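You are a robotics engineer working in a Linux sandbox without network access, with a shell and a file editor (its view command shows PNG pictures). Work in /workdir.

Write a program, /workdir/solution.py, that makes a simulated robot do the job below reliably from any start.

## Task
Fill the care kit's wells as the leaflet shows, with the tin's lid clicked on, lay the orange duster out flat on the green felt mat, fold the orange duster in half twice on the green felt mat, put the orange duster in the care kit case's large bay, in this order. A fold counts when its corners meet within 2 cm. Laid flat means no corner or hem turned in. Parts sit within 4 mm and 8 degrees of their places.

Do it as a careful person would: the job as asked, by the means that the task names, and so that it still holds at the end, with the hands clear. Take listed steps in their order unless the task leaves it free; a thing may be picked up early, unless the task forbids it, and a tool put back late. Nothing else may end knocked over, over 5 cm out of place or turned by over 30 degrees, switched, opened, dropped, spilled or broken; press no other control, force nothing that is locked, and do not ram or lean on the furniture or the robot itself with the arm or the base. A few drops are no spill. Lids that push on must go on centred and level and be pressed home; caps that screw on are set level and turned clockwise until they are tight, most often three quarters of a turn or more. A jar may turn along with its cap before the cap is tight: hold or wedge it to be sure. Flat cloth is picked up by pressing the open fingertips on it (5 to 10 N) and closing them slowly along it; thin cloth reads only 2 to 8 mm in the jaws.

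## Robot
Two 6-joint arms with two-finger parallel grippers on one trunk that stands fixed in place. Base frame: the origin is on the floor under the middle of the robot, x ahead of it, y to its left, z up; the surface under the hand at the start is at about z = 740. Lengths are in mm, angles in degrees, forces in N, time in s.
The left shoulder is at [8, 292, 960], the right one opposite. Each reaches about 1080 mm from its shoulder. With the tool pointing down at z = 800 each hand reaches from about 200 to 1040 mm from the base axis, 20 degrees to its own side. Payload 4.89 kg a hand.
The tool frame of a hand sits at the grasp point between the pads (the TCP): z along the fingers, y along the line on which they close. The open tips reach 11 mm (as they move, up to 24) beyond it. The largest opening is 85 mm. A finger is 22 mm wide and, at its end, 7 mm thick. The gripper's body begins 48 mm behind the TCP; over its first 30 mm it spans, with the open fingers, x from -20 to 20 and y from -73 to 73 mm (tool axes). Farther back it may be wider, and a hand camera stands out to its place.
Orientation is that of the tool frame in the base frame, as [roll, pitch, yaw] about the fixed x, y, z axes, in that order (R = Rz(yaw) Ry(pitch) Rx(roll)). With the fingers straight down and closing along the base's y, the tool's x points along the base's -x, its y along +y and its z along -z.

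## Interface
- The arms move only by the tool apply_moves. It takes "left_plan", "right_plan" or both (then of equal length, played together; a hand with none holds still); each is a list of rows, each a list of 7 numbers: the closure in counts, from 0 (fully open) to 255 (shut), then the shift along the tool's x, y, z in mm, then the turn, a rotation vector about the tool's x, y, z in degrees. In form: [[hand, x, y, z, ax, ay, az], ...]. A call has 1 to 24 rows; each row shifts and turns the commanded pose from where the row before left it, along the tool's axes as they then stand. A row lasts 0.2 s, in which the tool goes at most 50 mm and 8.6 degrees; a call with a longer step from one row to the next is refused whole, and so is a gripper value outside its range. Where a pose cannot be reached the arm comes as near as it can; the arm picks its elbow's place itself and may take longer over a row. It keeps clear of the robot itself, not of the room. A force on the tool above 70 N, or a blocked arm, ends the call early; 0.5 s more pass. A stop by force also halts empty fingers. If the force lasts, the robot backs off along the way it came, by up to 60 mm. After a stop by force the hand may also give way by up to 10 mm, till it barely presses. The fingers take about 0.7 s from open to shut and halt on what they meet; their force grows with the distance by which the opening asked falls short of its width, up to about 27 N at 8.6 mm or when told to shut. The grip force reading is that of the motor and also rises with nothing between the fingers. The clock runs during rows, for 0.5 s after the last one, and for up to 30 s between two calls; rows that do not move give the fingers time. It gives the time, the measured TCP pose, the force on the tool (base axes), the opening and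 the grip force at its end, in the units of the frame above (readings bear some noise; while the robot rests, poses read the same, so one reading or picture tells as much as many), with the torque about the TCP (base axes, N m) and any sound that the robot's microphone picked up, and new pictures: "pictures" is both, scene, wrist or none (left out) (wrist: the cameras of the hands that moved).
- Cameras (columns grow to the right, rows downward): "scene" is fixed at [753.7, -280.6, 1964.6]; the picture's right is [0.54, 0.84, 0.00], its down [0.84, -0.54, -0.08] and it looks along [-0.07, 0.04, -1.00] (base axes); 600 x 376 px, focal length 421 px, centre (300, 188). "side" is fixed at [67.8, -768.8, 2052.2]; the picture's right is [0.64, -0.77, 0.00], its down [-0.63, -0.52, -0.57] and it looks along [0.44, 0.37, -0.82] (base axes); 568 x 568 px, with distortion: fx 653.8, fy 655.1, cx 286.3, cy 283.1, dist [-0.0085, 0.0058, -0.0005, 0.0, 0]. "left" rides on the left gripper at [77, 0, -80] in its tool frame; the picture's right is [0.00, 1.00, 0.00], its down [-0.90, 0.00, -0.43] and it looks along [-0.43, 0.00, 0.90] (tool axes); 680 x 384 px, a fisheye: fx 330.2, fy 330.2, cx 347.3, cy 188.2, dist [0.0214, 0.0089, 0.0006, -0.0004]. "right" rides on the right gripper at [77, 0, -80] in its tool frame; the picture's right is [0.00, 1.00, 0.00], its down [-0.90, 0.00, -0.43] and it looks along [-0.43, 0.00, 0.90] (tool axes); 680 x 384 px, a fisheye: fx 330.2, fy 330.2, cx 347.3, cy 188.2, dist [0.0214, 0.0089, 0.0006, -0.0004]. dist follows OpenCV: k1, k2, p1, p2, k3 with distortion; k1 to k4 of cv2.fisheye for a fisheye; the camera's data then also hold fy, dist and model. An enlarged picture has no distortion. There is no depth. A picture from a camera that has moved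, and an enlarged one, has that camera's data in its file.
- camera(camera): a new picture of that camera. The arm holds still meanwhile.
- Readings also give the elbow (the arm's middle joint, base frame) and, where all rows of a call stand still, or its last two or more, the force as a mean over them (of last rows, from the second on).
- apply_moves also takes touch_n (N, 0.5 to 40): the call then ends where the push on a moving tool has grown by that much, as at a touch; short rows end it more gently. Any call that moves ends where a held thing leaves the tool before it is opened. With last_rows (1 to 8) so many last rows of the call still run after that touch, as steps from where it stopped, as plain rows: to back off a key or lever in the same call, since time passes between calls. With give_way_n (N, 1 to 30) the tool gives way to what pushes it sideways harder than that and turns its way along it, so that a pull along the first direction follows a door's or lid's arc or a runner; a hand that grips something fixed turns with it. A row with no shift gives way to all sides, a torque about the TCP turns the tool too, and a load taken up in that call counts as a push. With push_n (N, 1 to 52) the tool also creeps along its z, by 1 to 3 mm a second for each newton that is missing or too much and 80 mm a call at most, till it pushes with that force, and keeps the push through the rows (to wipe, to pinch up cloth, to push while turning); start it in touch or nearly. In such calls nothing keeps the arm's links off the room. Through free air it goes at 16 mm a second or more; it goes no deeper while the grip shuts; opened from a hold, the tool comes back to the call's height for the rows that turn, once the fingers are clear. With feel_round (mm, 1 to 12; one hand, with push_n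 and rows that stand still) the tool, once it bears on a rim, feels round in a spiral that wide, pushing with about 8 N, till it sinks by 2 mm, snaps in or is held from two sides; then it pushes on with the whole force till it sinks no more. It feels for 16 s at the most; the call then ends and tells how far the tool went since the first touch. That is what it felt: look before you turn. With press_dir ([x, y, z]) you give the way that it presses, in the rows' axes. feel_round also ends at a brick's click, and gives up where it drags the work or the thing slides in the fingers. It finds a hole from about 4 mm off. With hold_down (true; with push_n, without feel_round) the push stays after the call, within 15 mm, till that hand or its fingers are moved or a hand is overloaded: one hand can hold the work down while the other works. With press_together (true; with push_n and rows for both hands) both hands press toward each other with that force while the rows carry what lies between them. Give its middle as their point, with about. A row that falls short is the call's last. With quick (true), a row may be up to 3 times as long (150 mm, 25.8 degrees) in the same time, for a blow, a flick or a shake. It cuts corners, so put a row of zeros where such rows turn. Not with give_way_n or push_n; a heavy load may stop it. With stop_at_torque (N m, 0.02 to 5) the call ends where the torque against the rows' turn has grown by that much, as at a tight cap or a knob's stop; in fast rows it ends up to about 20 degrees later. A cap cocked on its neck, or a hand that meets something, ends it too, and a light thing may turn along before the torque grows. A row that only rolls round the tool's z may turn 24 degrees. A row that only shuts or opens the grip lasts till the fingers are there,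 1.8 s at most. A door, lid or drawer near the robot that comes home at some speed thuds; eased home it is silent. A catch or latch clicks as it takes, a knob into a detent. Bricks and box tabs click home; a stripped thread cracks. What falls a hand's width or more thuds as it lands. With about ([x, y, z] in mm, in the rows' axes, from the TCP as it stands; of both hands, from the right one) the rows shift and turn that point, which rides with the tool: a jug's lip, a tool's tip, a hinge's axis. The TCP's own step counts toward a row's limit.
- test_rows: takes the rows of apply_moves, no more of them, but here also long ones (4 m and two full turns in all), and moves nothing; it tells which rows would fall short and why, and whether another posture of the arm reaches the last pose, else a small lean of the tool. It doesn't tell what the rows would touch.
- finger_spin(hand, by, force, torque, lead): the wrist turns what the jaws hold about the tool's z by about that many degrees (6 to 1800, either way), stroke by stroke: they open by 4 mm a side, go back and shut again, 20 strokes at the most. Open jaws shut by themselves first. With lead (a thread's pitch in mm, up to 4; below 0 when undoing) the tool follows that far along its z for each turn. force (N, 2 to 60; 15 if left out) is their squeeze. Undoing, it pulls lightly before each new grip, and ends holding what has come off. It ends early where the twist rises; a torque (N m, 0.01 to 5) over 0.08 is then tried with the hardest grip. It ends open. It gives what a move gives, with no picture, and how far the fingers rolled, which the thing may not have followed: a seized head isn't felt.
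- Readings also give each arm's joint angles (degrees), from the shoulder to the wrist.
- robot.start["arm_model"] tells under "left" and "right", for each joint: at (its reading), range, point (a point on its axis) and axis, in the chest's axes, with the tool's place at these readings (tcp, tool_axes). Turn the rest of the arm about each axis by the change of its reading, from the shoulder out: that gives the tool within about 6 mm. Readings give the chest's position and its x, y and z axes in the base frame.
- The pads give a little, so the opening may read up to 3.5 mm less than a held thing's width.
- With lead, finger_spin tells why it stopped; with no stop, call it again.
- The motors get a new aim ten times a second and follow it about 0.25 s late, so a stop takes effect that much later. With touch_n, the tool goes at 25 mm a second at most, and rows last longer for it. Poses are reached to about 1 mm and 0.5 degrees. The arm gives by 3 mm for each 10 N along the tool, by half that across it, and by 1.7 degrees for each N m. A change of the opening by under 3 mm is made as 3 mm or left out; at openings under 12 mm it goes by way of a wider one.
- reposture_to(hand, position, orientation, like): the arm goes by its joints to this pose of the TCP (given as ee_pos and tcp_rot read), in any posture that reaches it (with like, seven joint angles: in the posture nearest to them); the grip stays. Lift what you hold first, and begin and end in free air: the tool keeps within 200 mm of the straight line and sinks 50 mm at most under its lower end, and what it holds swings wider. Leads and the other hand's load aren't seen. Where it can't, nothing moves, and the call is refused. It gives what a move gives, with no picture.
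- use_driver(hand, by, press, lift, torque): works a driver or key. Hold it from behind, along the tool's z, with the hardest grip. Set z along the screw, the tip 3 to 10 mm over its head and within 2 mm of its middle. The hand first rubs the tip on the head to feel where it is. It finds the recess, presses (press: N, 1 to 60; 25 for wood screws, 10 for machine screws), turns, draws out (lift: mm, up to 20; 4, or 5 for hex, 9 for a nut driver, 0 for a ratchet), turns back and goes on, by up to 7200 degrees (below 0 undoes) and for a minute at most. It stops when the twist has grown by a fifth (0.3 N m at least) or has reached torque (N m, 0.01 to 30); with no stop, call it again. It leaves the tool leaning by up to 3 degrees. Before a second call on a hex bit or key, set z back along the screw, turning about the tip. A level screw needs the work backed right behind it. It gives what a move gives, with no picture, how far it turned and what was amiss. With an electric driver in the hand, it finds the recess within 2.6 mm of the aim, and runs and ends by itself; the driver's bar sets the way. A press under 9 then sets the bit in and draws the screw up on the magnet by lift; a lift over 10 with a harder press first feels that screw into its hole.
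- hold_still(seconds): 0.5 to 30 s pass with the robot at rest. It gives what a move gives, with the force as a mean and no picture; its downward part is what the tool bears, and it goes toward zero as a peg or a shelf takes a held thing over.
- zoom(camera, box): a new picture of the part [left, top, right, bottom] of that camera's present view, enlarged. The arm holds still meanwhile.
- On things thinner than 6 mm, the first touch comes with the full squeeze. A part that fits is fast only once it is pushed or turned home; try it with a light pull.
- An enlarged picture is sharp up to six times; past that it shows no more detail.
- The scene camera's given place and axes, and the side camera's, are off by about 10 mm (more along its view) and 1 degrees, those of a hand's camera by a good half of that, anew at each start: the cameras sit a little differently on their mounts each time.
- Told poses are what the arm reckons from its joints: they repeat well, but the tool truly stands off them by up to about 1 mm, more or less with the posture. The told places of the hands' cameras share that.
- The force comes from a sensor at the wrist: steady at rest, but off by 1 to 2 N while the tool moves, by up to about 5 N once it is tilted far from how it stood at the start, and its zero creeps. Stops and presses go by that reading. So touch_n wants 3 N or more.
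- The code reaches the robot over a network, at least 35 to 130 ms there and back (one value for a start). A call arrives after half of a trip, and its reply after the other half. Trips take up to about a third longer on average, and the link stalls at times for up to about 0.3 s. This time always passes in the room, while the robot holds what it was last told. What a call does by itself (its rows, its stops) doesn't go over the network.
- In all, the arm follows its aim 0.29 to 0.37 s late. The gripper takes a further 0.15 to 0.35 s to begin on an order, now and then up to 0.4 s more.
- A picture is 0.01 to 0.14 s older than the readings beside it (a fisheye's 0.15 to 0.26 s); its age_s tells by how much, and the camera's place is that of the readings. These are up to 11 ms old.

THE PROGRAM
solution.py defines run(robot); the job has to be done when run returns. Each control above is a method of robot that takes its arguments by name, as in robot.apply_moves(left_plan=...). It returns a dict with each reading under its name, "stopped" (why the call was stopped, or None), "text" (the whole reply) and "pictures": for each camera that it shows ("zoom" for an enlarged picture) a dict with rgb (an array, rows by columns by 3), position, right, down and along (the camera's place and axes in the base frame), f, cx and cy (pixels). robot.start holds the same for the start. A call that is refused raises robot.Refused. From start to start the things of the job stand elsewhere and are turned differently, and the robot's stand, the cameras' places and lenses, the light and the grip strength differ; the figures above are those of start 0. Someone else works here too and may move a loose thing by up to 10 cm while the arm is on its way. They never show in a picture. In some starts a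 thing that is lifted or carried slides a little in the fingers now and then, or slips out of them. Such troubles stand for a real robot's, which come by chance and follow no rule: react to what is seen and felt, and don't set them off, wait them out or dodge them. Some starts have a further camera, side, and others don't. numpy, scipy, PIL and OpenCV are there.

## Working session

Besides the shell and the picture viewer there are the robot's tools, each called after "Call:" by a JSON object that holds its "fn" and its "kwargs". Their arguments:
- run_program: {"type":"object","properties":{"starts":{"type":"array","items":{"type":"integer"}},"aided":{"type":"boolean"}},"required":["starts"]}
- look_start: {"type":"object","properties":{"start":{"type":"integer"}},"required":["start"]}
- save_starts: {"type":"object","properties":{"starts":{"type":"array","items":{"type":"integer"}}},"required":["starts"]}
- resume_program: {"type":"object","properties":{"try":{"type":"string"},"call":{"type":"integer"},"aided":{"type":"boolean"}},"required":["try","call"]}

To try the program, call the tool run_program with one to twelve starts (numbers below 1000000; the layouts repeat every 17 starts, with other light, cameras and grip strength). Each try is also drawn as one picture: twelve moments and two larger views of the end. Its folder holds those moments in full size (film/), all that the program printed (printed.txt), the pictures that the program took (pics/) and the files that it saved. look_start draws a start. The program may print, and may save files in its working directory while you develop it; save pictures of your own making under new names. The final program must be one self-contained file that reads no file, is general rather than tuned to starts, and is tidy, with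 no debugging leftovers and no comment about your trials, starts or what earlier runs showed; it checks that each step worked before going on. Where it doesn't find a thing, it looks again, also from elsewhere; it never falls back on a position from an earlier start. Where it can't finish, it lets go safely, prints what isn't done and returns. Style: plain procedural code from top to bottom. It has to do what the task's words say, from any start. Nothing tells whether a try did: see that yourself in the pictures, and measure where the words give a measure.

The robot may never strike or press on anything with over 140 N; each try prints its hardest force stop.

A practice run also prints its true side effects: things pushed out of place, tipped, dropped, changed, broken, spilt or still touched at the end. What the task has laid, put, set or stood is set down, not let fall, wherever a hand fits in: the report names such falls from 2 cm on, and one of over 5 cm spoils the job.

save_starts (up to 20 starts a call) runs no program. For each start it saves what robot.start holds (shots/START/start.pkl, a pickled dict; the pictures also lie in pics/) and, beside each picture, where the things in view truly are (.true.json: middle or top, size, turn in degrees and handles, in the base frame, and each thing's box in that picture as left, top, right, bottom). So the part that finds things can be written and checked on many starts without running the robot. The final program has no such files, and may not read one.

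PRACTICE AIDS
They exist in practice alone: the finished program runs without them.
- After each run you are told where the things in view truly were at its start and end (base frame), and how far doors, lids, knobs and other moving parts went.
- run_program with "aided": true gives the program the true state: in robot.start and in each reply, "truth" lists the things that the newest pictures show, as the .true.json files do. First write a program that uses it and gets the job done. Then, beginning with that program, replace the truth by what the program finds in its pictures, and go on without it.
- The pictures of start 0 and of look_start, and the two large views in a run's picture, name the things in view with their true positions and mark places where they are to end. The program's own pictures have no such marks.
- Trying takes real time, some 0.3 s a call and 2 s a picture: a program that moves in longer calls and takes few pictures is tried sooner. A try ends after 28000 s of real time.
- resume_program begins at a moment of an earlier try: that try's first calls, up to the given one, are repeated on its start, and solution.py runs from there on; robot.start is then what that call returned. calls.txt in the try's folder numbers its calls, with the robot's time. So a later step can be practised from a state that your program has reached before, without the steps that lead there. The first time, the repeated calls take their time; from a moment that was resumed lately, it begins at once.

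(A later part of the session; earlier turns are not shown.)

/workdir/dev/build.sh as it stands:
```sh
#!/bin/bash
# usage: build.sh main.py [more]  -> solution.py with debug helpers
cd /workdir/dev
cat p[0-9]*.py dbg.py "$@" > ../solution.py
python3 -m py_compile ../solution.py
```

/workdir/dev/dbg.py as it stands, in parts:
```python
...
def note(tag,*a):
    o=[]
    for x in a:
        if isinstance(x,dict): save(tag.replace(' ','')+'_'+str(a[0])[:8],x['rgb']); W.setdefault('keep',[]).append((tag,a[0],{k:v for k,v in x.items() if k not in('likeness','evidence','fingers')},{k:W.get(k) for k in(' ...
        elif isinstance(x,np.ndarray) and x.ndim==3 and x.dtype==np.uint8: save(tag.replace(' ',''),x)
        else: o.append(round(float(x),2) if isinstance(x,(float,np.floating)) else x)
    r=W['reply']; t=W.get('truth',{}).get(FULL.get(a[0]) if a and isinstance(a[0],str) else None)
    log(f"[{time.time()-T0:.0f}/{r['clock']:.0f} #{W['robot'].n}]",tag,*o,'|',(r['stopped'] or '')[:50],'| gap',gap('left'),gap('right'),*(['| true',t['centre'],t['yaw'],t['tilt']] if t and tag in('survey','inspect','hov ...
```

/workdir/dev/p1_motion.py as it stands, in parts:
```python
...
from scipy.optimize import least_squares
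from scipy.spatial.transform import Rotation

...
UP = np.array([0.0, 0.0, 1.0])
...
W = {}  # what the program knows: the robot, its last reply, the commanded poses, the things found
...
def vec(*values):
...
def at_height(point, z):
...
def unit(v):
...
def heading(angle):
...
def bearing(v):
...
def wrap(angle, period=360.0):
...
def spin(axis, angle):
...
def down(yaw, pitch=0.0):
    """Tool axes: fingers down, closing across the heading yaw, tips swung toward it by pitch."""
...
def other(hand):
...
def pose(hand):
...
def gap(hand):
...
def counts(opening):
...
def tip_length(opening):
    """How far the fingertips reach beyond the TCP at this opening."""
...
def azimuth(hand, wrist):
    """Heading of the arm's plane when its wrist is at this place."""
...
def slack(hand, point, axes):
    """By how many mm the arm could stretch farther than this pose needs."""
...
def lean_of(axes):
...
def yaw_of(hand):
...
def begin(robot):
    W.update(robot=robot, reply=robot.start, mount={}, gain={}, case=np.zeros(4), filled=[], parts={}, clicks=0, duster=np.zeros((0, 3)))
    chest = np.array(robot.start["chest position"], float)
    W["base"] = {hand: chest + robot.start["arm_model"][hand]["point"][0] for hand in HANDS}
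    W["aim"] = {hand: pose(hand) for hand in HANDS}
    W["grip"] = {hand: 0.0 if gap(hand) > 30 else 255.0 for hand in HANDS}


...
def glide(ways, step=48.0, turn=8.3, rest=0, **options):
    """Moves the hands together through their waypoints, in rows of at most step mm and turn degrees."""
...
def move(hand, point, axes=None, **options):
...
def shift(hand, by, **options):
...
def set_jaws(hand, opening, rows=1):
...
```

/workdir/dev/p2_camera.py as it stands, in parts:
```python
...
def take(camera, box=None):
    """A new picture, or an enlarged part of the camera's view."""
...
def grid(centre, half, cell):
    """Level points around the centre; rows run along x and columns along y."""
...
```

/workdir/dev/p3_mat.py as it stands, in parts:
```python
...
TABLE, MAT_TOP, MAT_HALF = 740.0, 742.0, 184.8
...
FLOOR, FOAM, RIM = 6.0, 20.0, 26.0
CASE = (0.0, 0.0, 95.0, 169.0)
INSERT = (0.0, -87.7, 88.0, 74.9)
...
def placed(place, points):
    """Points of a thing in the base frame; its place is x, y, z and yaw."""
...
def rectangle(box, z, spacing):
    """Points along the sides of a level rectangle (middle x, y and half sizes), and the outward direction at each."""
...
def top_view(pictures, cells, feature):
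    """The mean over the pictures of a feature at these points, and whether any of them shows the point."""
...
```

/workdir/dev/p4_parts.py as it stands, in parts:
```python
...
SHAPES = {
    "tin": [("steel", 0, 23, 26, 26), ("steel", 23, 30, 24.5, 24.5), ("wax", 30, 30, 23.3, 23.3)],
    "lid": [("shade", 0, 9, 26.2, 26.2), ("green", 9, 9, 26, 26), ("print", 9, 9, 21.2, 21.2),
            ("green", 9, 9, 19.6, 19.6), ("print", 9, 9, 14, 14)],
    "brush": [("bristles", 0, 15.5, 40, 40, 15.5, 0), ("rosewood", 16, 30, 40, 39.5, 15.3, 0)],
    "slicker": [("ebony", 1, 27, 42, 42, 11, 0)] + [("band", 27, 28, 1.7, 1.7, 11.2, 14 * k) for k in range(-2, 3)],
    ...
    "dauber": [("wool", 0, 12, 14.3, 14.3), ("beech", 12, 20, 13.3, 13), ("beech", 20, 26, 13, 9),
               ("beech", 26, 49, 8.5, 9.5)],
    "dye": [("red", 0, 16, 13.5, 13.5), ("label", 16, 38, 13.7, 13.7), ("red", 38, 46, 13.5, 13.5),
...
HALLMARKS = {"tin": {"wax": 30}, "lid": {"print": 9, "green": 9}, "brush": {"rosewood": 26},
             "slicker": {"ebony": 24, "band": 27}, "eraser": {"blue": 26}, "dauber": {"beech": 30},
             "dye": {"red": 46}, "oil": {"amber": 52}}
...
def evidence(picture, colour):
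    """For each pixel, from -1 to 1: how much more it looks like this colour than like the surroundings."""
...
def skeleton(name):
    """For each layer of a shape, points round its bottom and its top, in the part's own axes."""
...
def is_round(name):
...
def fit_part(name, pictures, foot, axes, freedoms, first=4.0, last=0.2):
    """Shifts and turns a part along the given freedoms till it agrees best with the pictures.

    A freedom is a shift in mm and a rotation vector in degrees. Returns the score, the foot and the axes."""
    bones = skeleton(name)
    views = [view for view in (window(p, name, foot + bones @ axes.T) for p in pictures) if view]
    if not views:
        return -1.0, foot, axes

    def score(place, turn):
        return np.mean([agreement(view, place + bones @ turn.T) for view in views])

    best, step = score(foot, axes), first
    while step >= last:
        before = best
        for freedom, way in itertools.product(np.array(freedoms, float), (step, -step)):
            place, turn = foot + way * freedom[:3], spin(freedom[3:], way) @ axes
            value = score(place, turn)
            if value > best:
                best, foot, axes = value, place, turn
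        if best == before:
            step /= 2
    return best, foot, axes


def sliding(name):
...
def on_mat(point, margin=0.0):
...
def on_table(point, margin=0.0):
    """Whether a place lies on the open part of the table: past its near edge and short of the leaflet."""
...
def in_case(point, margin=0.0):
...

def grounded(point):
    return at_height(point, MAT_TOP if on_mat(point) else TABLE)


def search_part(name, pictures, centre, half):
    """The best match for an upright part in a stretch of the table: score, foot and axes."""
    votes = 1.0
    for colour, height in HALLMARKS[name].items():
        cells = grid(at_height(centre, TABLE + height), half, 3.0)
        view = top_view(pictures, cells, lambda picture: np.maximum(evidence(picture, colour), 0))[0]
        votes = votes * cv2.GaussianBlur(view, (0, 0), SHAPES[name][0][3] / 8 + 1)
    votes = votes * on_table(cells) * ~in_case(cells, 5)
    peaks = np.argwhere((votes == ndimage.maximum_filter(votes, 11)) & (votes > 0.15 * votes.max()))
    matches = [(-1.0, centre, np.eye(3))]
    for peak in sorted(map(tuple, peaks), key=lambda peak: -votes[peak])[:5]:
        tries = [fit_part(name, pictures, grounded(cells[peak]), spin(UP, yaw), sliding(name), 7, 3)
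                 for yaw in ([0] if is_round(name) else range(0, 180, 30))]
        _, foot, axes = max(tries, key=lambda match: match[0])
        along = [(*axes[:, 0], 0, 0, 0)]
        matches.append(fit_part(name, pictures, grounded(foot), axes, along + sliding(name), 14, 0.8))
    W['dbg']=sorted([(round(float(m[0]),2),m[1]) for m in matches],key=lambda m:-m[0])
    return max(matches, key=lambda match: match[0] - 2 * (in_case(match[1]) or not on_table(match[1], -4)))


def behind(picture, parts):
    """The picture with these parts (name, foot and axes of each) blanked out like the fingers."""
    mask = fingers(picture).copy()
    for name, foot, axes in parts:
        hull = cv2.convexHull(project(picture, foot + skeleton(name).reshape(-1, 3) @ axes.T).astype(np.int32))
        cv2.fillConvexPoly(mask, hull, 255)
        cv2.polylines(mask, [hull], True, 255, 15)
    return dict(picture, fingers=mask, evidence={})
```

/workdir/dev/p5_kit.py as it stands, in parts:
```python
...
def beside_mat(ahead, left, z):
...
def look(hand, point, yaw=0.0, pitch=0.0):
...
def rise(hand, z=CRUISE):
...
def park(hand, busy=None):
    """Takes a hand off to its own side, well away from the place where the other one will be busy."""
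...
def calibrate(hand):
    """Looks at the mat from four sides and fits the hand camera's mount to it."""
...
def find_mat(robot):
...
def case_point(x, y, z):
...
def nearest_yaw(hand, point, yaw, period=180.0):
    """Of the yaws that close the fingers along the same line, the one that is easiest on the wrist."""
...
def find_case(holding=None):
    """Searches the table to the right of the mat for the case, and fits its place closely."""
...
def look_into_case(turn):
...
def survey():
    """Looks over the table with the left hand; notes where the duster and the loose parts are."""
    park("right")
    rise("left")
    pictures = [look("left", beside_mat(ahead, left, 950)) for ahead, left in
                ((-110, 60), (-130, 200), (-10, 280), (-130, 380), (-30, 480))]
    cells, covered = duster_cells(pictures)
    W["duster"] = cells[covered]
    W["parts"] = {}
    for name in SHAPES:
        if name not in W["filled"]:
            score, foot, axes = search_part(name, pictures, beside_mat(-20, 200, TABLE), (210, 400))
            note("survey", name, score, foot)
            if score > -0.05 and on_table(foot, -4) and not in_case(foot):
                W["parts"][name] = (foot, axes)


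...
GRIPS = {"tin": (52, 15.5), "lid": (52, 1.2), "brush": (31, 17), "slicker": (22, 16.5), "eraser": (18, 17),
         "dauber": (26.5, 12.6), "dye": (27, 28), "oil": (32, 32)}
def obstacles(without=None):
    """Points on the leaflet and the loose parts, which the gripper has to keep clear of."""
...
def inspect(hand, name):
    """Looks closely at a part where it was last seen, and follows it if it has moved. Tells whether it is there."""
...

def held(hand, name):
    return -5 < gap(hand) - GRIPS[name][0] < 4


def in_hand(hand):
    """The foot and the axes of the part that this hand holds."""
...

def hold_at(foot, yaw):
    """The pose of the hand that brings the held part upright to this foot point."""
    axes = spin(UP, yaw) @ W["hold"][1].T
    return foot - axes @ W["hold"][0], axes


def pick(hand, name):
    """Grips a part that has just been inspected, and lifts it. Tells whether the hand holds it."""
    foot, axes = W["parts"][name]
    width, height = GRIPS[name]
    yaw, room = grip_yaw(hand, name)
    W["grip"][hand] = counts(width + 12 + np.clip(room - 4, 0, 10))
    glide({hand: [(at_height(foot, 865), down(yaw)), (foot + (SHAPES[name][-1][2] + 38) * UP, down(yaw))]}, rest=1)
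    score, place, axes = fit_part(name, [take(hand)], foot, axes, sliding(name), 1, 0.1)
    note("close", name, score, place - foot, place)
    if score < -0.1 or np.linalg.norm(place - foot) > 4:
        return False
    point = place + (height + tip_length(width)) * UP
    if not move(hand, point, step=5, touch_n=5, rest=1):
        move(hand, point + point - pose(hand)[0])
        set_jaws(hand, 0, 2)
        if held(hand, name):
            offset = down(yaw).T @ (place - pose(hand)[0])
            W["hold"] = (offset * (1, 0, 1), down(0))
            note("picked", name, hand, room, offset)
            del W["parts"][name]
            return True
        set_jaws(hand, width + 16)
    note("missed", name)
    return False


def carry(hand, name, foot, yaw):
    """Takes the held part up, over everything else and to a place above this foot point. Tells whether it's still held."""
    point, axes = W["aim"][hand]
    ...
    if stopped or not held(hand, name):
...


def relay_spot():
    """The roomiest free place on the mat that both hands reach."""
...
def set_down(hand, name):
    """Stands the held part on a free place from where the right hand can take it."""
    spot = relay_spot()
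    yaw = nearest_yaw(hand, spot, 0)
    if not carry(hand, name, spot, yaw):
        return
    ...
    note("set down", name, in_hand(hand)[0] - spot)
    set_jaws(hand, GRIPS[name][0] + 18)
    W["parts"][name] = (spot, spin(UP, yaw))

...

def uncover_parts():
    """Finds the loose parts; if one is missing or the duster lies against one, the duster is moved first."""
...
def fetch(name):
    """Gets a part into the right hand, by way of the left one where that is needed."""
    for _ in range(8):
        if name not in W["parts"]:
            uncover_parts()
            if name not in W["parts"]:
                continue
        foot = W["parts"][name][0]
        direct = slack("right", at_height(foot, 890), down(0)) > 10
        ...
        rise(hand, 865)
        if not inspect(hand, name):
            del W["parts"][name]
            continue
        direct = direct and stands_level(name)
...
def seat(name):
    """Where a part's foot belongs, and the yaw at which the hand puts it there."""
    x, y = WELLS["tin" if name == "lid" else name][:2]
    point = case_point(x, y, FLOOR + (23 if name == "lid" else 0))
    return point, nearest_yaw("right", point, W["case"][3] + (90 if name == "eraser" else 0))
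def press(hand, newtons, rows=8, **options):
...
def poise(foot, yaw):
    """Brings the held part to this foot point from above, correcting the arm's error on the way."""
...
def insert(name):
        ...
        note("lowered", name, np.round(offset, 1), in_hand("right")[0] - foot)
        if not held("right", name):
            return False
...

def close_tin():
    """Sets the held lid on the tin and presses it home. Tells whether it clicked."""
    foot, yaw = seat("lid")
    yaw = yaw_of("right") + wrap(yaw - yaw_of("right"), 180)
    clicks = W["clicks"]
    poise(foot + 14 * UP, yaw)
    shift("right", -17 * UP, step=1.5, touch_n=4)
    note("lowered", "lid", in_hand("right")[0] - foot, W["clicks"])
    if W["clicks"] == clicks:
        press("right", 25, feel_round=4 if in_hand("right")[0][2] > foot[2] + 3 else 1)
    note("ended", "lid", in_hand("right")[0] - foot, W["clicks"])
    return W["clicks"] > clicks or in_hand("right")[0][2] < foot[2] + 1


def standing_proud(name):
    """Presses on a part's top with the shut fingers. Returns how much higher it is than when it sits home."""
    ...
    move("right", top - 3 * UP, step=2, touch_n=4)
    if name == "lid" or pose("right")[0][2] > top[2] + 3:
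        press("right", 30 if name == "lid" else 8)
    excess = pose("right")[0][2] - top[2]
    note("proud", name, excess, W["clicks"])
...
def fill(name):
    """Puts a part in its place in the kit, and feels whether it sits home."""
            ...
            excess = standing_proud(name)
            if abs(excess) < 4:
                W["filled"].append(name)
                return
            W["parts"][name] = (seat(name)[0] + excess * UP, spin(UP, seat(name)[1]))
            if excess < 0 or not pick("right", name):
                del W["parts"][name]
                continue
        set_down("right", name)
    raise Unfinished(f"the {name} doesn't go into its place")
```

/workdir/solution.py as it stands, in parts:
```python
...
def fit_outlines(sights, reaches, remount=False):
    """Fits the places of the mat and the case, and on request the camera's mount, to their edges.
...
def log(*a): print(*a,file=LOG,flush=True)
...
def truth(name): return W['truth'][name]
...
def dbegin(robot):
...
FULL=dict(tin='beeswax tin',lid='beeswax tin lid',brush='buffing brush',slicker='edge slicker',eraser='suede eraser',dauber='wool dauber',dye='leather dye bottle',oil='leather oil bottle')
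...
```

```bash
cd /workdir; f() { sed -E 's/\| gap ([0-9.]+ [0-9.]+) \| true/|g \1 true/; s/stopped in row//; s/\(.* hand\): the force on the[ a-z]*//' runs/015_start$1/log.txt | grep -v -E "survey|inspect|close|\] case" | cut -c1-210; }; for s in 19 14 22 3 21 29 28 27; do echo "$s: $(grep -E 'lowered' runs/015_start$s/log.txt | awk '{c[$4]++} END{for(k in c) printf "%s %d ",k,c[k]}') | $(grep proud runs/015_start$s/log.txt | awk '{printf "%s ",$5}') | $(grep 'room' runs/015_start$s/log.txt | head -1| cut -d' ' -f4,5)"; done; grep -h "ended lid" runs/015*/log.txt | cut -c1-110; f 27 | tail -22; f 3 | grep -A6 LOST | head -14;  f 21 | grep -B2 -A5 LOST | head -14
```

```text
19: eraser 1 oil 1 tin 1 lid 1 dye 1 dauber 1 slicker 2 brush 3  | -0.48 -1.18 0.42 -0.78 -0.08 2.32 -0.48 -0.58  | 23.79 8
14: eraser 1 oil 1 tin 2 lid 1 dye 2 dauber 1 slicker 10 brush 2  | -0.88 -1.28 -0.28 -1.08 -0.48 2.12 -0.88 -0.88  | 35.99 7
22: eraser 1 oil 2 tin 2 lid 1 dye 1 dauber 1 slicker 5 brush 1  | -0.66 -1.36 0.54 -0.36 0.44 3.34 0.14 0.14  | 5.56 8
3: eraser 1 tin 1 lid 1 dauber 3 slicker 1 brush 2  | -0.31 -0.71 0.79 0.19 0.59 3.39  | 27.19 8
21: tin 1 lid 1 brush 2  | -0.52 0.08 0.58  | 43.45 8
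29: eraser 1 oil 2 tin 2 lid 1 dye 1 dauber 4 slicker 1 brush 1  | -0.23 -0.93 0.77 -0.43 -0.23 2.67 -0.43 -0.53  | 8.79 8
28: eraser 1 oil 1 tin 1 lid 1 dye 1 dauber 1 slicker 1 brush 1  | -0.64 -1.14 0.56 -0.54 0.06 2.46 -0.64 -0.64  | 5.36 8
27: tin 1 lid 4  | 1.52  | 33.91 8
[399/196 #111] ended lid [ 0.4 -1.2 -3.6] 1 | stopped in row 8 (right hand): it sank and bears a | gap 85.3 51
[235/140 #75] ended lid [-0.6 -0.3  0.1] 0 |  | gap 85.1 52.4
[643/306 #164] ended lid [ 0.5 -0.   0.2] 0 |  | gap 84.8 50.8
[453/251 #131] ended lid [-0.2  0.1 -0.1] 0 |  | gap 69.2 52.4
[299/164 #89] ended lid [-0.1 -0.1  1.2] 0 |  | gap 69.4 52.0
[375/209 #108] ended lid [-0.4 -0.3  1.3] 0 |  | gap 69.4 51.7
[454/254 #127] ended lid [ 0.  -0.5  1.1] 0 |  | gap 69.4 52.4
[538/298 #146] ended lid [ 0.3 -0.5  1.1] 0 |  | gap 69.4 50.7
[427/204 #108] ended lid [0.  0.4 0.2] 0 |  | gap 69.9 52.5
[417/212 #111] ended lid [ 0.  -0.7  0.9] 0 |  | gap 85.1 50.8
[277/148 #76] ended lid [ 0.2 -0.1  1. ] 0 |  | gap 85.3 50.8
[157/81 #48] picked tin right 72.65 [ 0.6  0.1 35.2] |  | gap 85.3 51.7
[175/91 #54] lowered tin [-0.  0.] [0.5 0.3 8.2] |  | gap 85.3 51.7
[187/100 #59] proud tin 1.52 0 |  13 | gap 85.3 0.0
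[205/114 #69] picked lid left 35.04 [-0.5 -0.  21.9] |  | gap 52.0 0.0
[220/122 #72] set down lid [-0.3 -0.8 -0.1] |  13 | gap 52.0 0.0
[243/138 #82] picked lid right 83.59 [ 0.2 -0.2 21.7] |  | gap 69.4 52.0
[261/146 #88] lowered lid [-0.1 -0.4  1.9] 0 |  11 | gap 69.4 52.0
[299/164 #89] ended lid [-0.1 -0.1  1.2] 0 |  | gap 69.4 52.0
[309/170 #92] set down lid [-2.4 -0.4  0. ] |  12 | gap 69.4 52.0
[325/182 #101] picked lid right 85.62 [ 0.2  0.2 21.6] |  | gap 69.4 51.7
[341/191 #107] lowered lid [-0.3 -0.1  1.6] 0 |  12 | gap 69.4 51.7
[375/209 #108] ended lid [-0.4 -0.3  1.3] 0 |  | gap 69.4 51.7
[387/215 #111] set down lid [-3.  -0.1  0.2] |  12 | gap 69.4 51.3
[406/227 #120] picked lid right 85.74 [-0.4 -0.1 21.5] |  | gap 69.4 52.4
[422/236 #126] lowered lid [-0.  -0.   1.6] 0 |  12 | gap 69.4 52.4
[454/254 #127] ended lid [ 0.  -0.5  1.1] 0 |  | gap 69.4 52.4
[465/260 #130] set down lid [-5.  -0.7 -0. ] |  12 | gap 69.4 52.4
[482/272 #139] picked lid right 87.94 [ 0.2  0.2 22.1] |  | gap 69.4 50.7
[500/281 #145] lowered lid [ 0.5 -0.3  1.5] 0 |  12 | gap 69.4 50.7
[538/298 #146] ended lid [ 0.3 -0.5  1.1] 0 |  | gap 69.4 50.7
[552/305 #149] set down lid [-2.9 -0.7 -0.1] |  11 | gap 69.4 50.3
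UNFINISHED the lid doesn't go into its place
[320/175 #93] LOST brush right [587.6 -25.5 876.5] clock: 175.2
left_ee_pos: [590.2, 352.5, 960.6]
left_tcp_rot: [-179.9, -0.1, 179.9]
left_ft_force: [-0.5, 0.6, 0.0]
left_torque: [-0.08, -0.07, 0.0]
left_finger_gap: 85.3
left_grip_force: 0.1
--
[702/411 #229] LOST dye right [ 637.4 -480.3  886. ] clock: 410.6
left_ee_pos: [589.1, 411.5, 959.9]
left_tcp_rot: [-180.0, 0.1, 179.9]
left_ft_force: [0.0, 0.4, 0.1]
left_torque: [-0.03, -0.03, -0.01]
left_finger_gap: 44.3
[796/400 #220] set down slicker [-0.6 -0.7  0.2] |  14 | gap 22.0 0.0
[824/416 #230] picked slicker right 89.72 [-0.3 -0.2 40. ] |  | gap 40.0 22.0
[834/420 #232] LOST slicker right [ 817.5 -504.2  874.8] clock: 420.0
left_ee_pos: [640.5, 284.1, 962.2]
left_tcp_rot: [179.7, -0.2, 180.0]
left_ft_force: [0.0, 0.1, -0.5]
left_torque: [-0.01, 0.0, 0.02]
left_finger_gap: 40.0
```

```bash
cd /workdir; grep -h "proud lid" runs/015*/log.txt | cut -c1-60; for s in 3 21; do grep -A30 "\] LOST" runs/015_start$s/log.txt | grep -E "^\[|^ ?right_f" | grep -v -E "survey (tin|lid|oil|eraser|dauber)" | sed -E 's/\| gap//' | cut -c1-190 | head -24; grep -B1 -A1 -E "true" runs/015_start$s/log.txt | grep -E "^[a-z_]+.*\| true" | cut -c1-200; done; grep "lowered slicker" runs/015_start14/log.txt | cut -c1-70; python3 dev/rows.py pics/a.png 384 'd*LOST*' runs/015_start3 runs/015_start21
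```

```text
[412/206 #116] proud lid -1.28 1 |  | gap 85.3 0.0
[248/149 #80] proud lid -1.18 1 |  | gap 85.1 0.0
[659/316 #169] proud lid 0.08 1 |  | gap 84.8 0.0
[470/262 #136] proud lid -1.36 1 |  | gap 69.2 0.0
[443/214 #113] proud lid -1.14 1 |  | gap 69.9 0.0
[432/222 #116] proud lid -0.93 1 |  | gap 85.1 0.0
[292/158 #81] proud lid -0.71 1 |  | gap 85.3 0.0
[320/175 #93] LOST brush right [587.6 -25.5 876.5] clock: 175.2
[348/192 #105] survey brush 0.45 [572.3  22.8 740. ] |   85.3 0.0 | true [573.0, 23.0, 756.0] 87.0 1
[349/192 #105] survey slicker 0.38 [612.4 165.7 740. ] |   85.3 0.0 | true [613.0, 166.0, 754.0] -76.0 0
[351/192 #105] survey dye 0.24 [634.3  81.6 740. ] |   85.3 0.0 | true [634.0, 81.0, 774.0] -137.0 0
[351/192 #105] room 56.36 6 |   85.3 0.0
[364/203 #108] inspect brush 0.53 [574.1  23.3 740. ] |   85.3 85.3 | true [573.0, 23.0, 756.0] 87.0 1
[368/205 #110] close brush 0.56 [0.1 1.2 0. ] [574.2  24.6 740. ] |   85.3 53.3 | true [573.0, 23.0, 756.0] 87.0 1
[374/211 #113] picked brush right 31.16 [ 0.4  0.2 40.3] |   85.3 31.0
[392/219 #116] case 0.87 [1.3 0.5 0.  0.1] |   85.3 31.0
[399/224 #119] lowered brush [-0.  0.] [ 0.9 -0.2 11.6] | stopped in row 10 (right hand): the force on the t  85.3 31.0
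[407/230 #123] lowered brush [1.4 0. ] [2.  0.9 7.9] |   85.3 31.0
[421/240 #128] proud brush 0.79 1 | stopped in row 13 (right hand): the force on the t  85.3 0.0
[431/247 #132] inspect slicker 0.51 [613.7 166.  740. ] |   85.3 85.3 | true [613.0, 166.0, 754.0] -76.0 0
[435/249 #134] close slicker 0.44 [-0.5  0.5  0. ] [613.2 166.5 740. ] |   85.3 43.6 | true [613.0, 166.0, 754.0] -76.0 0
[441/254 #137] picked slicker right 56.63 [-0.3  0.4 40.2] |   85.3 22.0
[455/262 #141] case 0.78 [-0.5  0.3  0.   0. ] |   85.3 22.0
[464/267 #144] lowered slicker [-0.  0.] [0.  0.4 7.8] |   85.3 22.0
[479/276 #149] proud slicker 0.19 1 | stopped in row 13 (right hand): the force on the t  85.3 0.0
[489/282 #153] inspect eraser 0.91 [766.4  94.7 740. ] |   85.3 85.3 | true [765.0, 95.0, 757.0] 144.0 0
[493/284 #155] close eraser 0.9 [0.2 0.  0. ] [766.6  94.7 740. ] |   85.3 40.0 | true [765.0, 95.0, 757.0] 144.0 0
[499/290 #158] picked eraser right 28.61 [ 0.   0.3 41.1] |   85.3 17.3
[702/411 #229] LOST dye right [ 637.4 -480.3  886. ] clock: 410.6
[730/425 #241] survey dye -1.0 [700.5 -30.2 740. ] |   44.3 0.0 | true [637.0, -405.0, 782.0] -151.0 0
[730/425 #241] room 99.0 1 |   44.3 0.0
left_joi | stopped in row 5 (right hand): the held thing left | gap 85.3 0.0 | true [573.0, 23.0, 756.0] 87.0 1
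left_joi | stopped in row 20 (right hand): the held thing lef | gap 44.3 0.0 | true [637.0, -405.0, 782.0] -151.0 0
[834/420 #232] LOST slicker right [ 817.5 -504.2  874.8] clock: 420.0
[862/433 #244] survey slicker -0.45 [647.8 224.1 740. ] |   40.0 0.0 | true [789.0, -448.0, 770.0] 7.0 73
[864/433 #244] survey dye 0.35 [876.4 155.2 740. ] |   40.0 0.0 | true [876.0, 154.0, 774.0] 122.0 0
[864/433 #244] room 99.0 4 |   40.0 0.0
[907/449 #248] heap pinch [ 84. -40.   8.] [181.  -62.5   8. ] 10.8 |   40.0 10.8
[990/474 #263] survey slicker -0.41 [672.7 227.3 740. ] |   40.0 49.6 | true [789.0, -448.0, 770.0] 7.0 73
[992/474 #263] survey dye 0.41 [876.1 155.5 740. ] |   40.0 49.6 | true [876.0, 154.0, 774.0] 122.0 0
[1021/490 #273] survey slicker -0.56 [1038.5 -200.   742. ] |   40.0 49.6 | true [789.0, -448.0, 770.0] 7.0 73
[1022/490 #273] survey dye 0.35 [876.4 155.2 740. ] |   40.0 49.6 | true [876.0, 154.0, 774.0] 122.0 0
[1023/490 #273] room 99.0 4 |   40.0 49.6
[1077/511 #277] heap pinch [ 64. -36.   8.] [ 62.3 -35.1   8. ] 7.6 |   40.0 7.6
[1154/535 #292] survey slicker -0.45 [647.9 224.5 740. ] |   40.0 50.0 | true [789.0, -448.0, 770.0] 7.0 73
[1156/535 #292] survey dye 0.35 [876.4 155.2 740. ] |   40.0 50.0 | true [876.0, 154.0, 774.0] 122.0 0
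left_joint | stopped in row 18 (right hand): the held thing lef | gap 40.0 0.0 | true [789.0, -448.0, 770.0] 7.0 73
[555/298 #172] lowered slicker [-0.  0.] [ 0.4 -1.3 12.2] | stopped in
[564/304 #176] lowered slicker [1.4 0. ] [-0.5 -2.1 12.1] | stopped in
[572/309 #180] lowered slicker [-1.4  0. ] [ 0.3  0.9 12.6] | stopped 
[582/314 #184] lowered slicker [-0.  -1.2] [-0.7  0.5 12.8] | stopped 
[590/320 #188] lowered slicker [-0.   1.2] [ 0.9  0.2 12.8] | stopped 
[599/325 #192] lowered slicker [ 1.4 -1.2] [-1.3 -0.5 12.5] | stopped 
[608/330 #196] lowered slicker [1.4 1.2] [ 1.1 -2.2 13. ] | stopped in
[616/335 #200] lowered slicker [-1.4 -1.2] [-0.6  2.2 12.5] | stopped 
[625/340 #204] lowered slicker [-1.4  1.2] [ 1.8  0.8 13.4] | stopped 
[636/346 #208] lowered slicker [2.8 0. ] [-1.2 -2.7  7.8] |  | gap 40.
```

View /workdir/pics/a.png

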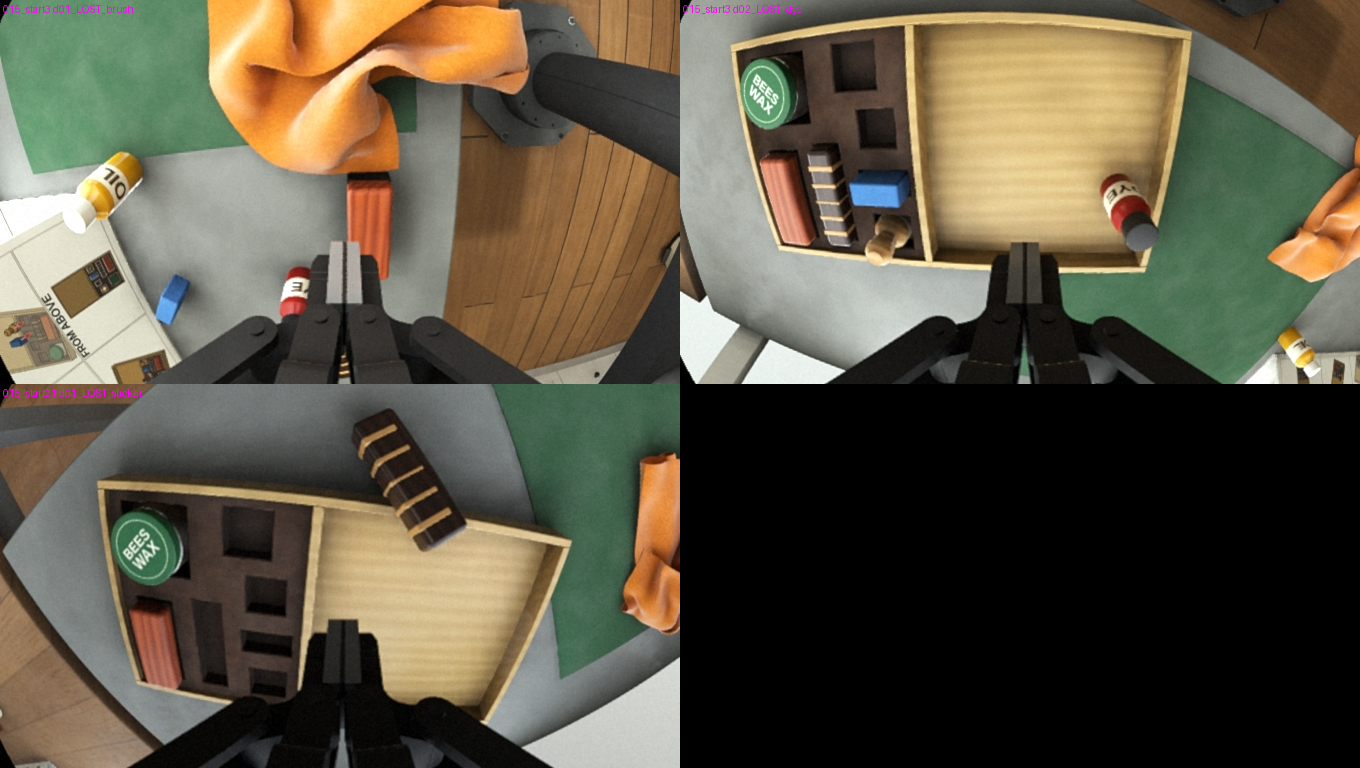

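```bash
cd /workdir/dev; python3 - <<'E'
s=open('p1_motion.py').read()
s=s.replace("from scipy.spatial.transform","from scipy.spatial import cKDTree\nfrom scipy.spatial.transform")
s=s.replace("clicks=0,","clicks=0, tin=0.0,")
open('p1_motion.py','w').write(s)

s=open('p4_parts.py').read()
a=s.index('def grounded'); b=s.index('def behind')
s=s[:a]+'''def grounded(point):
    """The point under this one on the table, the mat or the inside of the case."""
    if in_case(point, -6):
        return at_height(point, W["case"][2] + (FLOOR if (point - W["case"][:3]) @ heading(W["case"][3] + 90) > -9 else FOAM))
    return at_height(point, MAT_TOP if on_mat(point) else TABLE)


def likely_places(name, pictures, centre, half, height=None):
    """The places in a stretch of the table where a part's colours show most; the case is left out unless a height is given."""
    votes = 1.0
    for colour, usual in HALLMARKS[name].items():
        cells = grid(at_height(centre, TABLE + (height or usual)), half, 3.0)
        view = top_view(pictures, cells, lambda picture: np.maximum(evidence(picture, colour), 0))[0]
        votes = votes * cv2.GaussianBlur(view, (0, 0), SHAPES[name][0][3] / 8 + 1)
    votes = votes * on_table(cells) * (height is not None or ~in_case(cells, 5))
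    peaks = np.argwhere((votes == ndimage.maximum_filter(votes, 11)) & (votes > 0.15 * votes.max()))
    return [cells[peak] for peak in sorted(map(tuple, peaks), key=lambda peak: -votes[peak])[:5]]


def search_part(name, pictures, centre, half):
    """The best match for an upright part in a stretch of the table: score, foot and axes."""
    matches = [(-1.0, centre, np.eye(3))]
    for place in likely_places(name, pictures, centre, half):
        tries = [fit_part(name, pictures, grounded(place), spin(UP, yaw), sliding(name), 7, 3)
                 for yaw in ([0] if is_round(name) else range(0, 180, 30))]
        _, foot, axes = max(tries, key=lambda match: match[0])
        along = [(*axes[:, 0], 0, 0, 0)]
        score, foot, axes = fit_part(name, pictures, grounded(foot), axes, along + sliding(name), 14, 0.8)
        if on_table(foot, -4) and not in_case(foot):
            matches.append((score, foot, axes))
    return max(matches, key=lambda match: match[0])


def search_fallen(name, pictures, centre, half):
    """The best match for a part that may lie any way up and on anything: score, foot and axes."""
    height = SHAPES[name][-1][2]
    postures = [spin(UP, yaw) for yaw in ([0] if is_round(name) else range(0, 180, 30))]
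    postures += [spin(UP, yaw) @ spin((1, 0, 0), 90) for yaw in range(0, 360, 30) if height > 10]
    postures += [spin(UP, yaw) @ spin((0, 1, 0), 90) for yaw in range(0, 180, 30) if name == "eraser"]
    shifts, turns = np.eye(6)[:3], 3 * np.eye(6)[3:]
    matches = [(-1.0, centre, np.eye(3))]
    for place, axes in itertools.product(likely_places(name, pictures, centre, half, 25)[:3], postures):
        lowest = (skeleton(name) @ axes.T)[..., 2].min()
        foot = grounded(place - axes[:, 2] * height / 2) - lowest * UP
        matches.append(fit_part(name, pictures, foot, axes, shifts, 10, 4))
    matches = sorted(matches, key=lambda match: -match[0])[:5]
    matches = [fit_part(name, pictures, foot, axes, [*shifts, *turns], 6, 0.3) for _, foot, axes in matches]
    return max(matches, key=lambda match: match[0] + 0.04 * match[2][2, 2])


'''+s[b:]
s=s.replace('''            place, turn = foot + way * freedom[:3], spin(freedom[3:], way) @ axes
''','''            turn = spin(freedom[3:], way) @ axes
            place = foot + way * freedom[:3] + (axes - turn)[:, 2] * SHAPES[name][-1][2] / 2
''')
open('p4_parts.py','w').write(s)

s=open('p5_kit.py').read()
s=s.replace(" and on_table(foot, -4) and not in_case(foot):",":")
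a=s.index('def carry('); b=s.index('def relay_spot')
s=s[:a]+'''def detour(hand, name, start, goal):
    """A point on the way such that the part passes over few other things, and never off the table."""
    case = placed(W["case"], np.vstack([grid(vec(*INSERT[:2], 0), INSERT[2:], 10.0).reshape(-1, 3), rectangle(CASE, 0, 10)[0]]))
    things = cKDTree(np.vstack([obstacles(), W["duster"], case])[:, :2])
    vias = [(start + goal) / 2, *(via for via in grid((start + goal) / 2, 320, 40.0).reshape(-1, 3)
                                  if on_table(via, 40) and slack(hand, at_height(via, 890), down(0)) > 12)]

    def cost(via):
        total = 0.0
        for first, last in ((start, via), (via, goal)):
            points = np.linspace(first, last, 30)
            over = things.query(points[:, :2])[0] < SHAPES[name][0][3] + 8
            total += np.linalg.norm(last - first) * (1 + np.mean(5 * over + 20 * ~on_table(points, 25)))
        return total

    return min(vias, key=cost)


def carry(hand, name, foot, yaw):
    """Takes the held part up, across and to a place above this foot point. Tells whether it's still held."""
    start, goal = (at_height(point, 835) for point in (in_hand(hand)[0], foot))
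    point, axes = W["aim"][hand]
    first, last = (at_height(point, hold_at(goal, yaw)[0][2]), axes), hold_at(goal, yaw)
    via = detour(hand, name, start, goal)
    halfway = (first[0] + last[0] - start - goal) / 2 + via
    if not glide({hand: [first, (halfway, last[1] if lean_of(axes) > 5 else down((yaw_of(hand) + yaw) / 2)), last]}, step=30):
        if held(hand, name):
            return True
    note("LOST", name, hand, pose(hand)[0], take(hand))
    if not held(hand, name):
        W["lost"] = pose(hand)[0]
    return held(hand, name)


'''+s[b:]
a=s.index('def uncover_parts'); 
s=s[:a]+'''def pick_fallen(hand, name, foot, axes):
    """Grips a part that leans or lies, with the hand tipped so that it can stand the part up. Tells whether it holds it."""
    across = unit(np.cross(axes[:, 2], UP)) if is_round(name) else axes[:, 1]
    if abs(across[2]) > 0.6:
        across = axes[:, 0] if name == "eraser" else axes[:, 2]
    forward = unit(np.cross(across, UP))
    tipped = np.degrees(np.arctan2(axes[:, 2] @ forward, axes[2, 2])) if abs(across @ axes[:, 2]) < 0.5 else 0.0
    yaw = bearing(forward * (-1 if tipped > 0 else 1))
    if abs(tipped) < 50:
        yaw = nearest_yaw(hand, foot, yaw)
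    pitch = np.clip(abs(tipped) - 45, 0, 50)
    tool = down(yaw, pitch)
    shape = foot + skeleton(name).reshape(-1, 3) @ axes.T
    middle = foot + axes[:, 2] * min(SHAPES[name][-1][2] / 2, 30 if name != "dauber" else 14)
    tips = middle + 9 * tool[:, 2]
    tips[2] = max(tips[2], shape[:, 2].min() + 1.5 + 11 * np.sin(np.radians(pitch)))
    width = np.ptp(shape @ tool[:, 1])
    point = tips - tip_length(width) * tool[:, 2]
    W["grip"][hand] = counts(width + 20)
    glide({hand: [(at_height(point - 50 * tool[:, 2], 880), tool), (point - 50 * tool[:, 2], tool)]})
    move(hand, point, step=4, touch_n=5)
    if set_jaws(hand, 0, 2) < 10:
        return False
    point, tool = pose(hand)
    W["hold"], W["width"] = (tool.T @ (foot - point), tool.T @ axes), gap(hand)
    note("picked fallen", name, tipped, pitch, width)
    return True


def recover(name):
    """Finds a part that has slipped out of the fingers, and stands it on a free place."""
    near = W.pop("lost")
    hand = "right" if slack("right", at_height(near, 960), down(0)) > 40 or in_case(near, 100) else "left"
    park(other(hand), near)
    W["grip"][hand] = 0.0
    rise(hand)
    pictures = [look(hand, at_height(near, 1000), azimuth(hand, near))]
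    for half in (260, 60):
        kept = [(other_name, seat(other_name)[0], spin(UP, seat(other_name)[1])) for other_name in W["filled"]]
        score, foot, axes = search_fallen(name, [behind(picture, kept) for picture in pictures], near, half)
        note("fallen", name, score, foot, axes[:, 2], pictures[-1])
        near = foot + axes[:, 2] * SHAPES[name][-1][2] / 2
        if score < -0.15 or half < 100:
            break
        pictures = [look(hand, at_height(near, 890), azimuth(hand, near) + turn) for turn in (-100, 0, 100)]
    if score > 0:
        if axes[2, 2] > 0.99:
            W["parts"][name] = (foot, spin(UP, bearing(axes[:, 0])))
            if not pick(hand, name):
                del W["parts"][name]
                return
        elif not pick_fallen(hand, name, foot, axes):
            W["lost"] = near
            return
        set_down(hand, name)


'''+s[a:]
s=s.replace('''    for _ in range(8):
        if name not in W["parts"]:
            uncover''','''    for _ in range(8):
        if "lost" in W:
            recover(name)
            continue
        if name not in W["parts"]:
            uncover''')
s=s.replace('''    return -5 < gap(hand) - GRIPS[name][0] < 4''','''    return -9 < gap(hand) - W["width"] < 4''').replace("def held(hand, name)","def held(hand)").replace('held(hand, name)','held(hand)').replace('held("right", name)','held("right")')
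s=s.replace('''        if held(hand):
            offset = down(yaw).T @ (place - pose(hand)[0])
            W["hold"] = (offset * (1, 0, 1), down(0))''','''        if -5 < gap(hand) - width < 4:
            offset = down(yaw).T @ (place - pose(hand)[0])
            W["hold"], W["width"] = (offset * (1, 0, 1), down(0)), gap(hand)''')
s=s.replace('''    yaw = nearest_yaw(hand, spot, 0)
    if not carry(hand, name, spot, yaw):''','''    yaw = nearest_yaw(hand, spot, 0) - bearing(-W["hold"][1].T[:, 0] * (1, 1, 0) - 1e-3 * W["hold"][1].T[:, 2])
    if not carry(hand, name, spot, yaw):''')
s=s.replace('''    set_jaws(hand, GRIPS[name][0] + 18)
''','''    set_jaws(hand, W["width"] + 18)
    shift(hand, -45 * W["aim"][hand][1][:, 2])
''')
s=s.replace('FLOOR + (23 if name == "lid" else 0))','FLOOR + (23 + W["tin"] if name == "lid" else 0))')
a=s.index('def close_tin'); b=s.index('def standing_proud')
s=s[:a]+'''def close_tin():
    """Sets the held lid on the tin and presses it. Tells whether it went down over the rim."""
    foot, yaw = seat("lid")
    poise(foot + 14 * UP, yaw_of("right") + wrap(yaw - yaw_of("right"), 180))
    shift("right", -17 * UP, step=1.5, touch_n=4)
    note("lowered", "lid", in_hand("right")[0] - foot, W["clicks"])
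    if in_hand("right")[0][2] > foot[2] + 3.5:
        press("right", 20, feel_round=4)
    press("right", 25)
    note("ended", "lid", in_hand("right")[0] - foot, W["clicks"])
    return W["clicks"] > 0 or in_hand("right")[0][2] < foot[2] + 3


'''+s[b:]
s=s.replace('''    if name == "lid" or pose("right")[0][2] > top[2] + 3:
        press("right", 30 if name == "lid" else 8)
''','''    if name == "lid" or pose("right")[0][2] > top[2] + 4:
        press("right", 35 if name == "lid" else 8)
''')
s=s.replace('''            if abs(excess) < 4:
                W["filled"].append(name)''','''            if abs(excess) < 5.5 and (name != "lid" or W["clicks"]):
                W["tin"] = excess + 0.5 if name == "tin" else W["tin"]
                W["filled"].append(name)''')
s=s.replace('''        if not held("right"):
            return False
        if in_hand''','''        if not held("right"):
            W["lost"] = foot
            return False
        if in_hand''')
s=s.replace('''            if excess < 0 or not pick("right", name):
                del W["parts"][name]
                continue
        set_down("right", name)''','''            if not pick("right", name):
                W["lost"] = W["parts"].pop(name)[0]
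        if "lost" not in W:
            set_down("right", name)''')
open('p5_kit.py','w').write(s)
s=open('p4_parts.py').read()
s=s.replace('("beech", 26, 49, 8.5, 9.5)','("beech", 26, 50, 8.5, 9.5)')
open('p4_parts.py','w').write(s)
s=open('dbg.py').read()
s=s.replace("'close','LOST')","'close','LOST','fallen','picked fallen')")
open('dbg.py','w').write(s)
E
grep -n "def set_down" -A16 p5_kit.py
```

```text
264:def set_down(hand, name):
265-    """Stands the held part on a free place from where the right hand can take it."""
266-    spot = relay_spot()
267-    yaw = nearest_yaw(hand, spot, 0) - bearing(-W["hold"][1].T[:, 0] * (1, 1, 0) - 1e-3 * W["hold"][1].T[:, 2])
268-    if not carry(hand, name, spot, yaw):
269-        return
270-    move(hand, *hold_at(spot + 16 * UP, yaw))
271-    move(hand, *hold_at(spot - 6 * UP, yaw), step=1.5, touch_n=4)
272-    note("set down", name, in_hand(hand)[0] - spot)
273-    set_jaws(hand, W["width"] + 18)
274-    shift(hand, -45 * W["aim"][hand][1][:, 2])
275-    W["parts"][name] = (spot, spin(UP, yaw))
276-
277-
278-def stands_level(name):
279-    foot, axes = W["parts"][name]
280-    rim = foot + skeleton(name)[0] @ axes.T
```

```bash
cd /workdir/dev; python3 - <<'E'
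s=open('p5_kit.py').read()
a=s.index('def hold_at'); b=s.index('def pick(')
s=s[:a]+'''def hold_at(foot, yaw):
    """The pose of the hand, at this yaw, that holds the part over this foot point and as upright as it can."""
    axes = W["hold"][1].T
    axes = spin(unit(np.cross(axes[:, 2], -UP)), max(0, lean_of(axes) - 60)) @ axes
    axes = spin(UP, yaw + 90 - bearing(axes[:, 1])) @ axes
    return foot - axes @ W["hold"][0], axes


'''+s[b:]
s=s.replace(''' - bearing(-W["hold"][1].T[:, 0] * (1, 1, 0) - 1e-3 * W["hold"][1].T[:, 2])''','')
s=s.replace('''    move(hand, *hold_at(spot + 16 * UP, yaw))
''','''    move(hand, *hold_at(spot + (16 if lean_of(W["aim"][hand][1]) < 5 else 45) * UP, yaw))
''')
s=s.replace('''    yaw = nearest_yaw(hand, spot, 0)
    if not carry''','''    yaw = azimuth(hand, spot)
    if not carry''')
s=s.replace('''    yaw = bearing(forward * (-1 if tipped > 0 else 1))
    if abs(tipped) < 50:
        yaw = nearest_yaw(hand, foot, yaw)
    pitch = np.clip(abs(tipped) - 45, 0, 50)
    tool = down(yaw, pitch)''','''    pitch = np.clip(abs(tipped) - 35, 0, 58)
    yaw = bearing(forward * np.sign(tipped)) if pitch else nearest_yaw(hand, foot, bearing(forward))
    tool = down(yaw, -pitch)''')
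s=s.replace('''            if name not in W["parts"]:
                continue
        foot = W["parts"][name][0]''','''            if name not in W["parts"]:
                W["lost"] = search_fallen(name, W["survey"], beside_mat(-20, 200, TABLE), (210, 400))[1]
                continue
        foot = W["parts"][name][0]''')
s=s.replace('''        if not inspect(hand, name):
            del W["parts"][name]
''','''        if not inspect(hand, name):
            W["lost"] = W["parts"].pop(name)[0]
''')
s=s.replace('''    W["parts"] = {}
''','''    W["parts"], W["survey"] = {}, pictures
''')
s=s.replace("    for _ in range(8):\n        if \"lost\"","    for _ in range(12):\n        if \"lost\"")
open('p5_kit.py','w').write(s)
E
cat > x11.py <<'E'
def drop(name,how):
    fetch(name)
    spot={'mat':relay_spot(),'bay':case_point(10,80,6),'rim':case_point(0,169,6),'foam':case_point(-10,-80,20)}[how[0]]
    yaw=azimuth('right',spot)+how[3]
    carry('right',name,spot,yaw)
    p=W['aim']['right'][0]
    R=spin(heading(yaw),how[2])@down(yaw,how[1])
    move('right',at_height(p,how[4]),R); set_jaws('right',85,3); rise('right'); W['lost']=pose('right')[0]+(40,30,0)
    take('scene'); t=truth(FULL[name]); log('DROPPED',name,how,t['centre'],t['yaw'],t['tilt'])
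def run(robot):
    dbegin(robot)
    try:
        find_mat(robot); park('right'); calibrate('left'); park('left')
        pictures=calibrate('right'); find_case()
        q=fit_outlines([('mat',p) for p in pictures]+[('case',look_into_case(t)) for t in (0,-90,90)],(7,4,2,2),True)
        key=(round(W['mat'][0],-1),round(W['mat'][1],-1))
        plan={(520,20):[('dye',('mat',-55,0,30,840)),('slicker',('rim',0,0,0,860)),('lid',('foam',0,0,0,830))],
              (670,-30):[('dauber',('mat',-55,0,-60,830)),('oil',('rim',0,0,0,880)),('tin',('bay',0,0,0,850))],
              (870,-30):[('eraser',('mat',0,55,0,830)),('brush',('rim',0,0,90,860)),('dye',('bay',-55,0,90,850))],
              (670,-80):[('slicker',('mat',0,58,0,830)),('oil',('mat',-55,0,120,840)),('dauber',('foam',0,0,0,860))]}[key]
        for name,how in plan:
            try:
                drop(name,how)
                if name=='lid': fetch(name); set_down('right',name)
                else: fill(name)
            except Unfinished as e: log('UNFINISHED',e); W.pop('lost',None)
    except Unfinished as e: log('UNFINISHED',e)
    finally: pickle.dump(W.get('keep'),open('keep.pkl','wb'))
E
sed -i 's/    for _ in range(12):\n        if "lost"/XX/' p5_kit.py; ./build.sh x11.py; sed -i 's/    for _ in range(12):/    for _ in range(6):/' ../solution.py
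```

```text
(no output)
```

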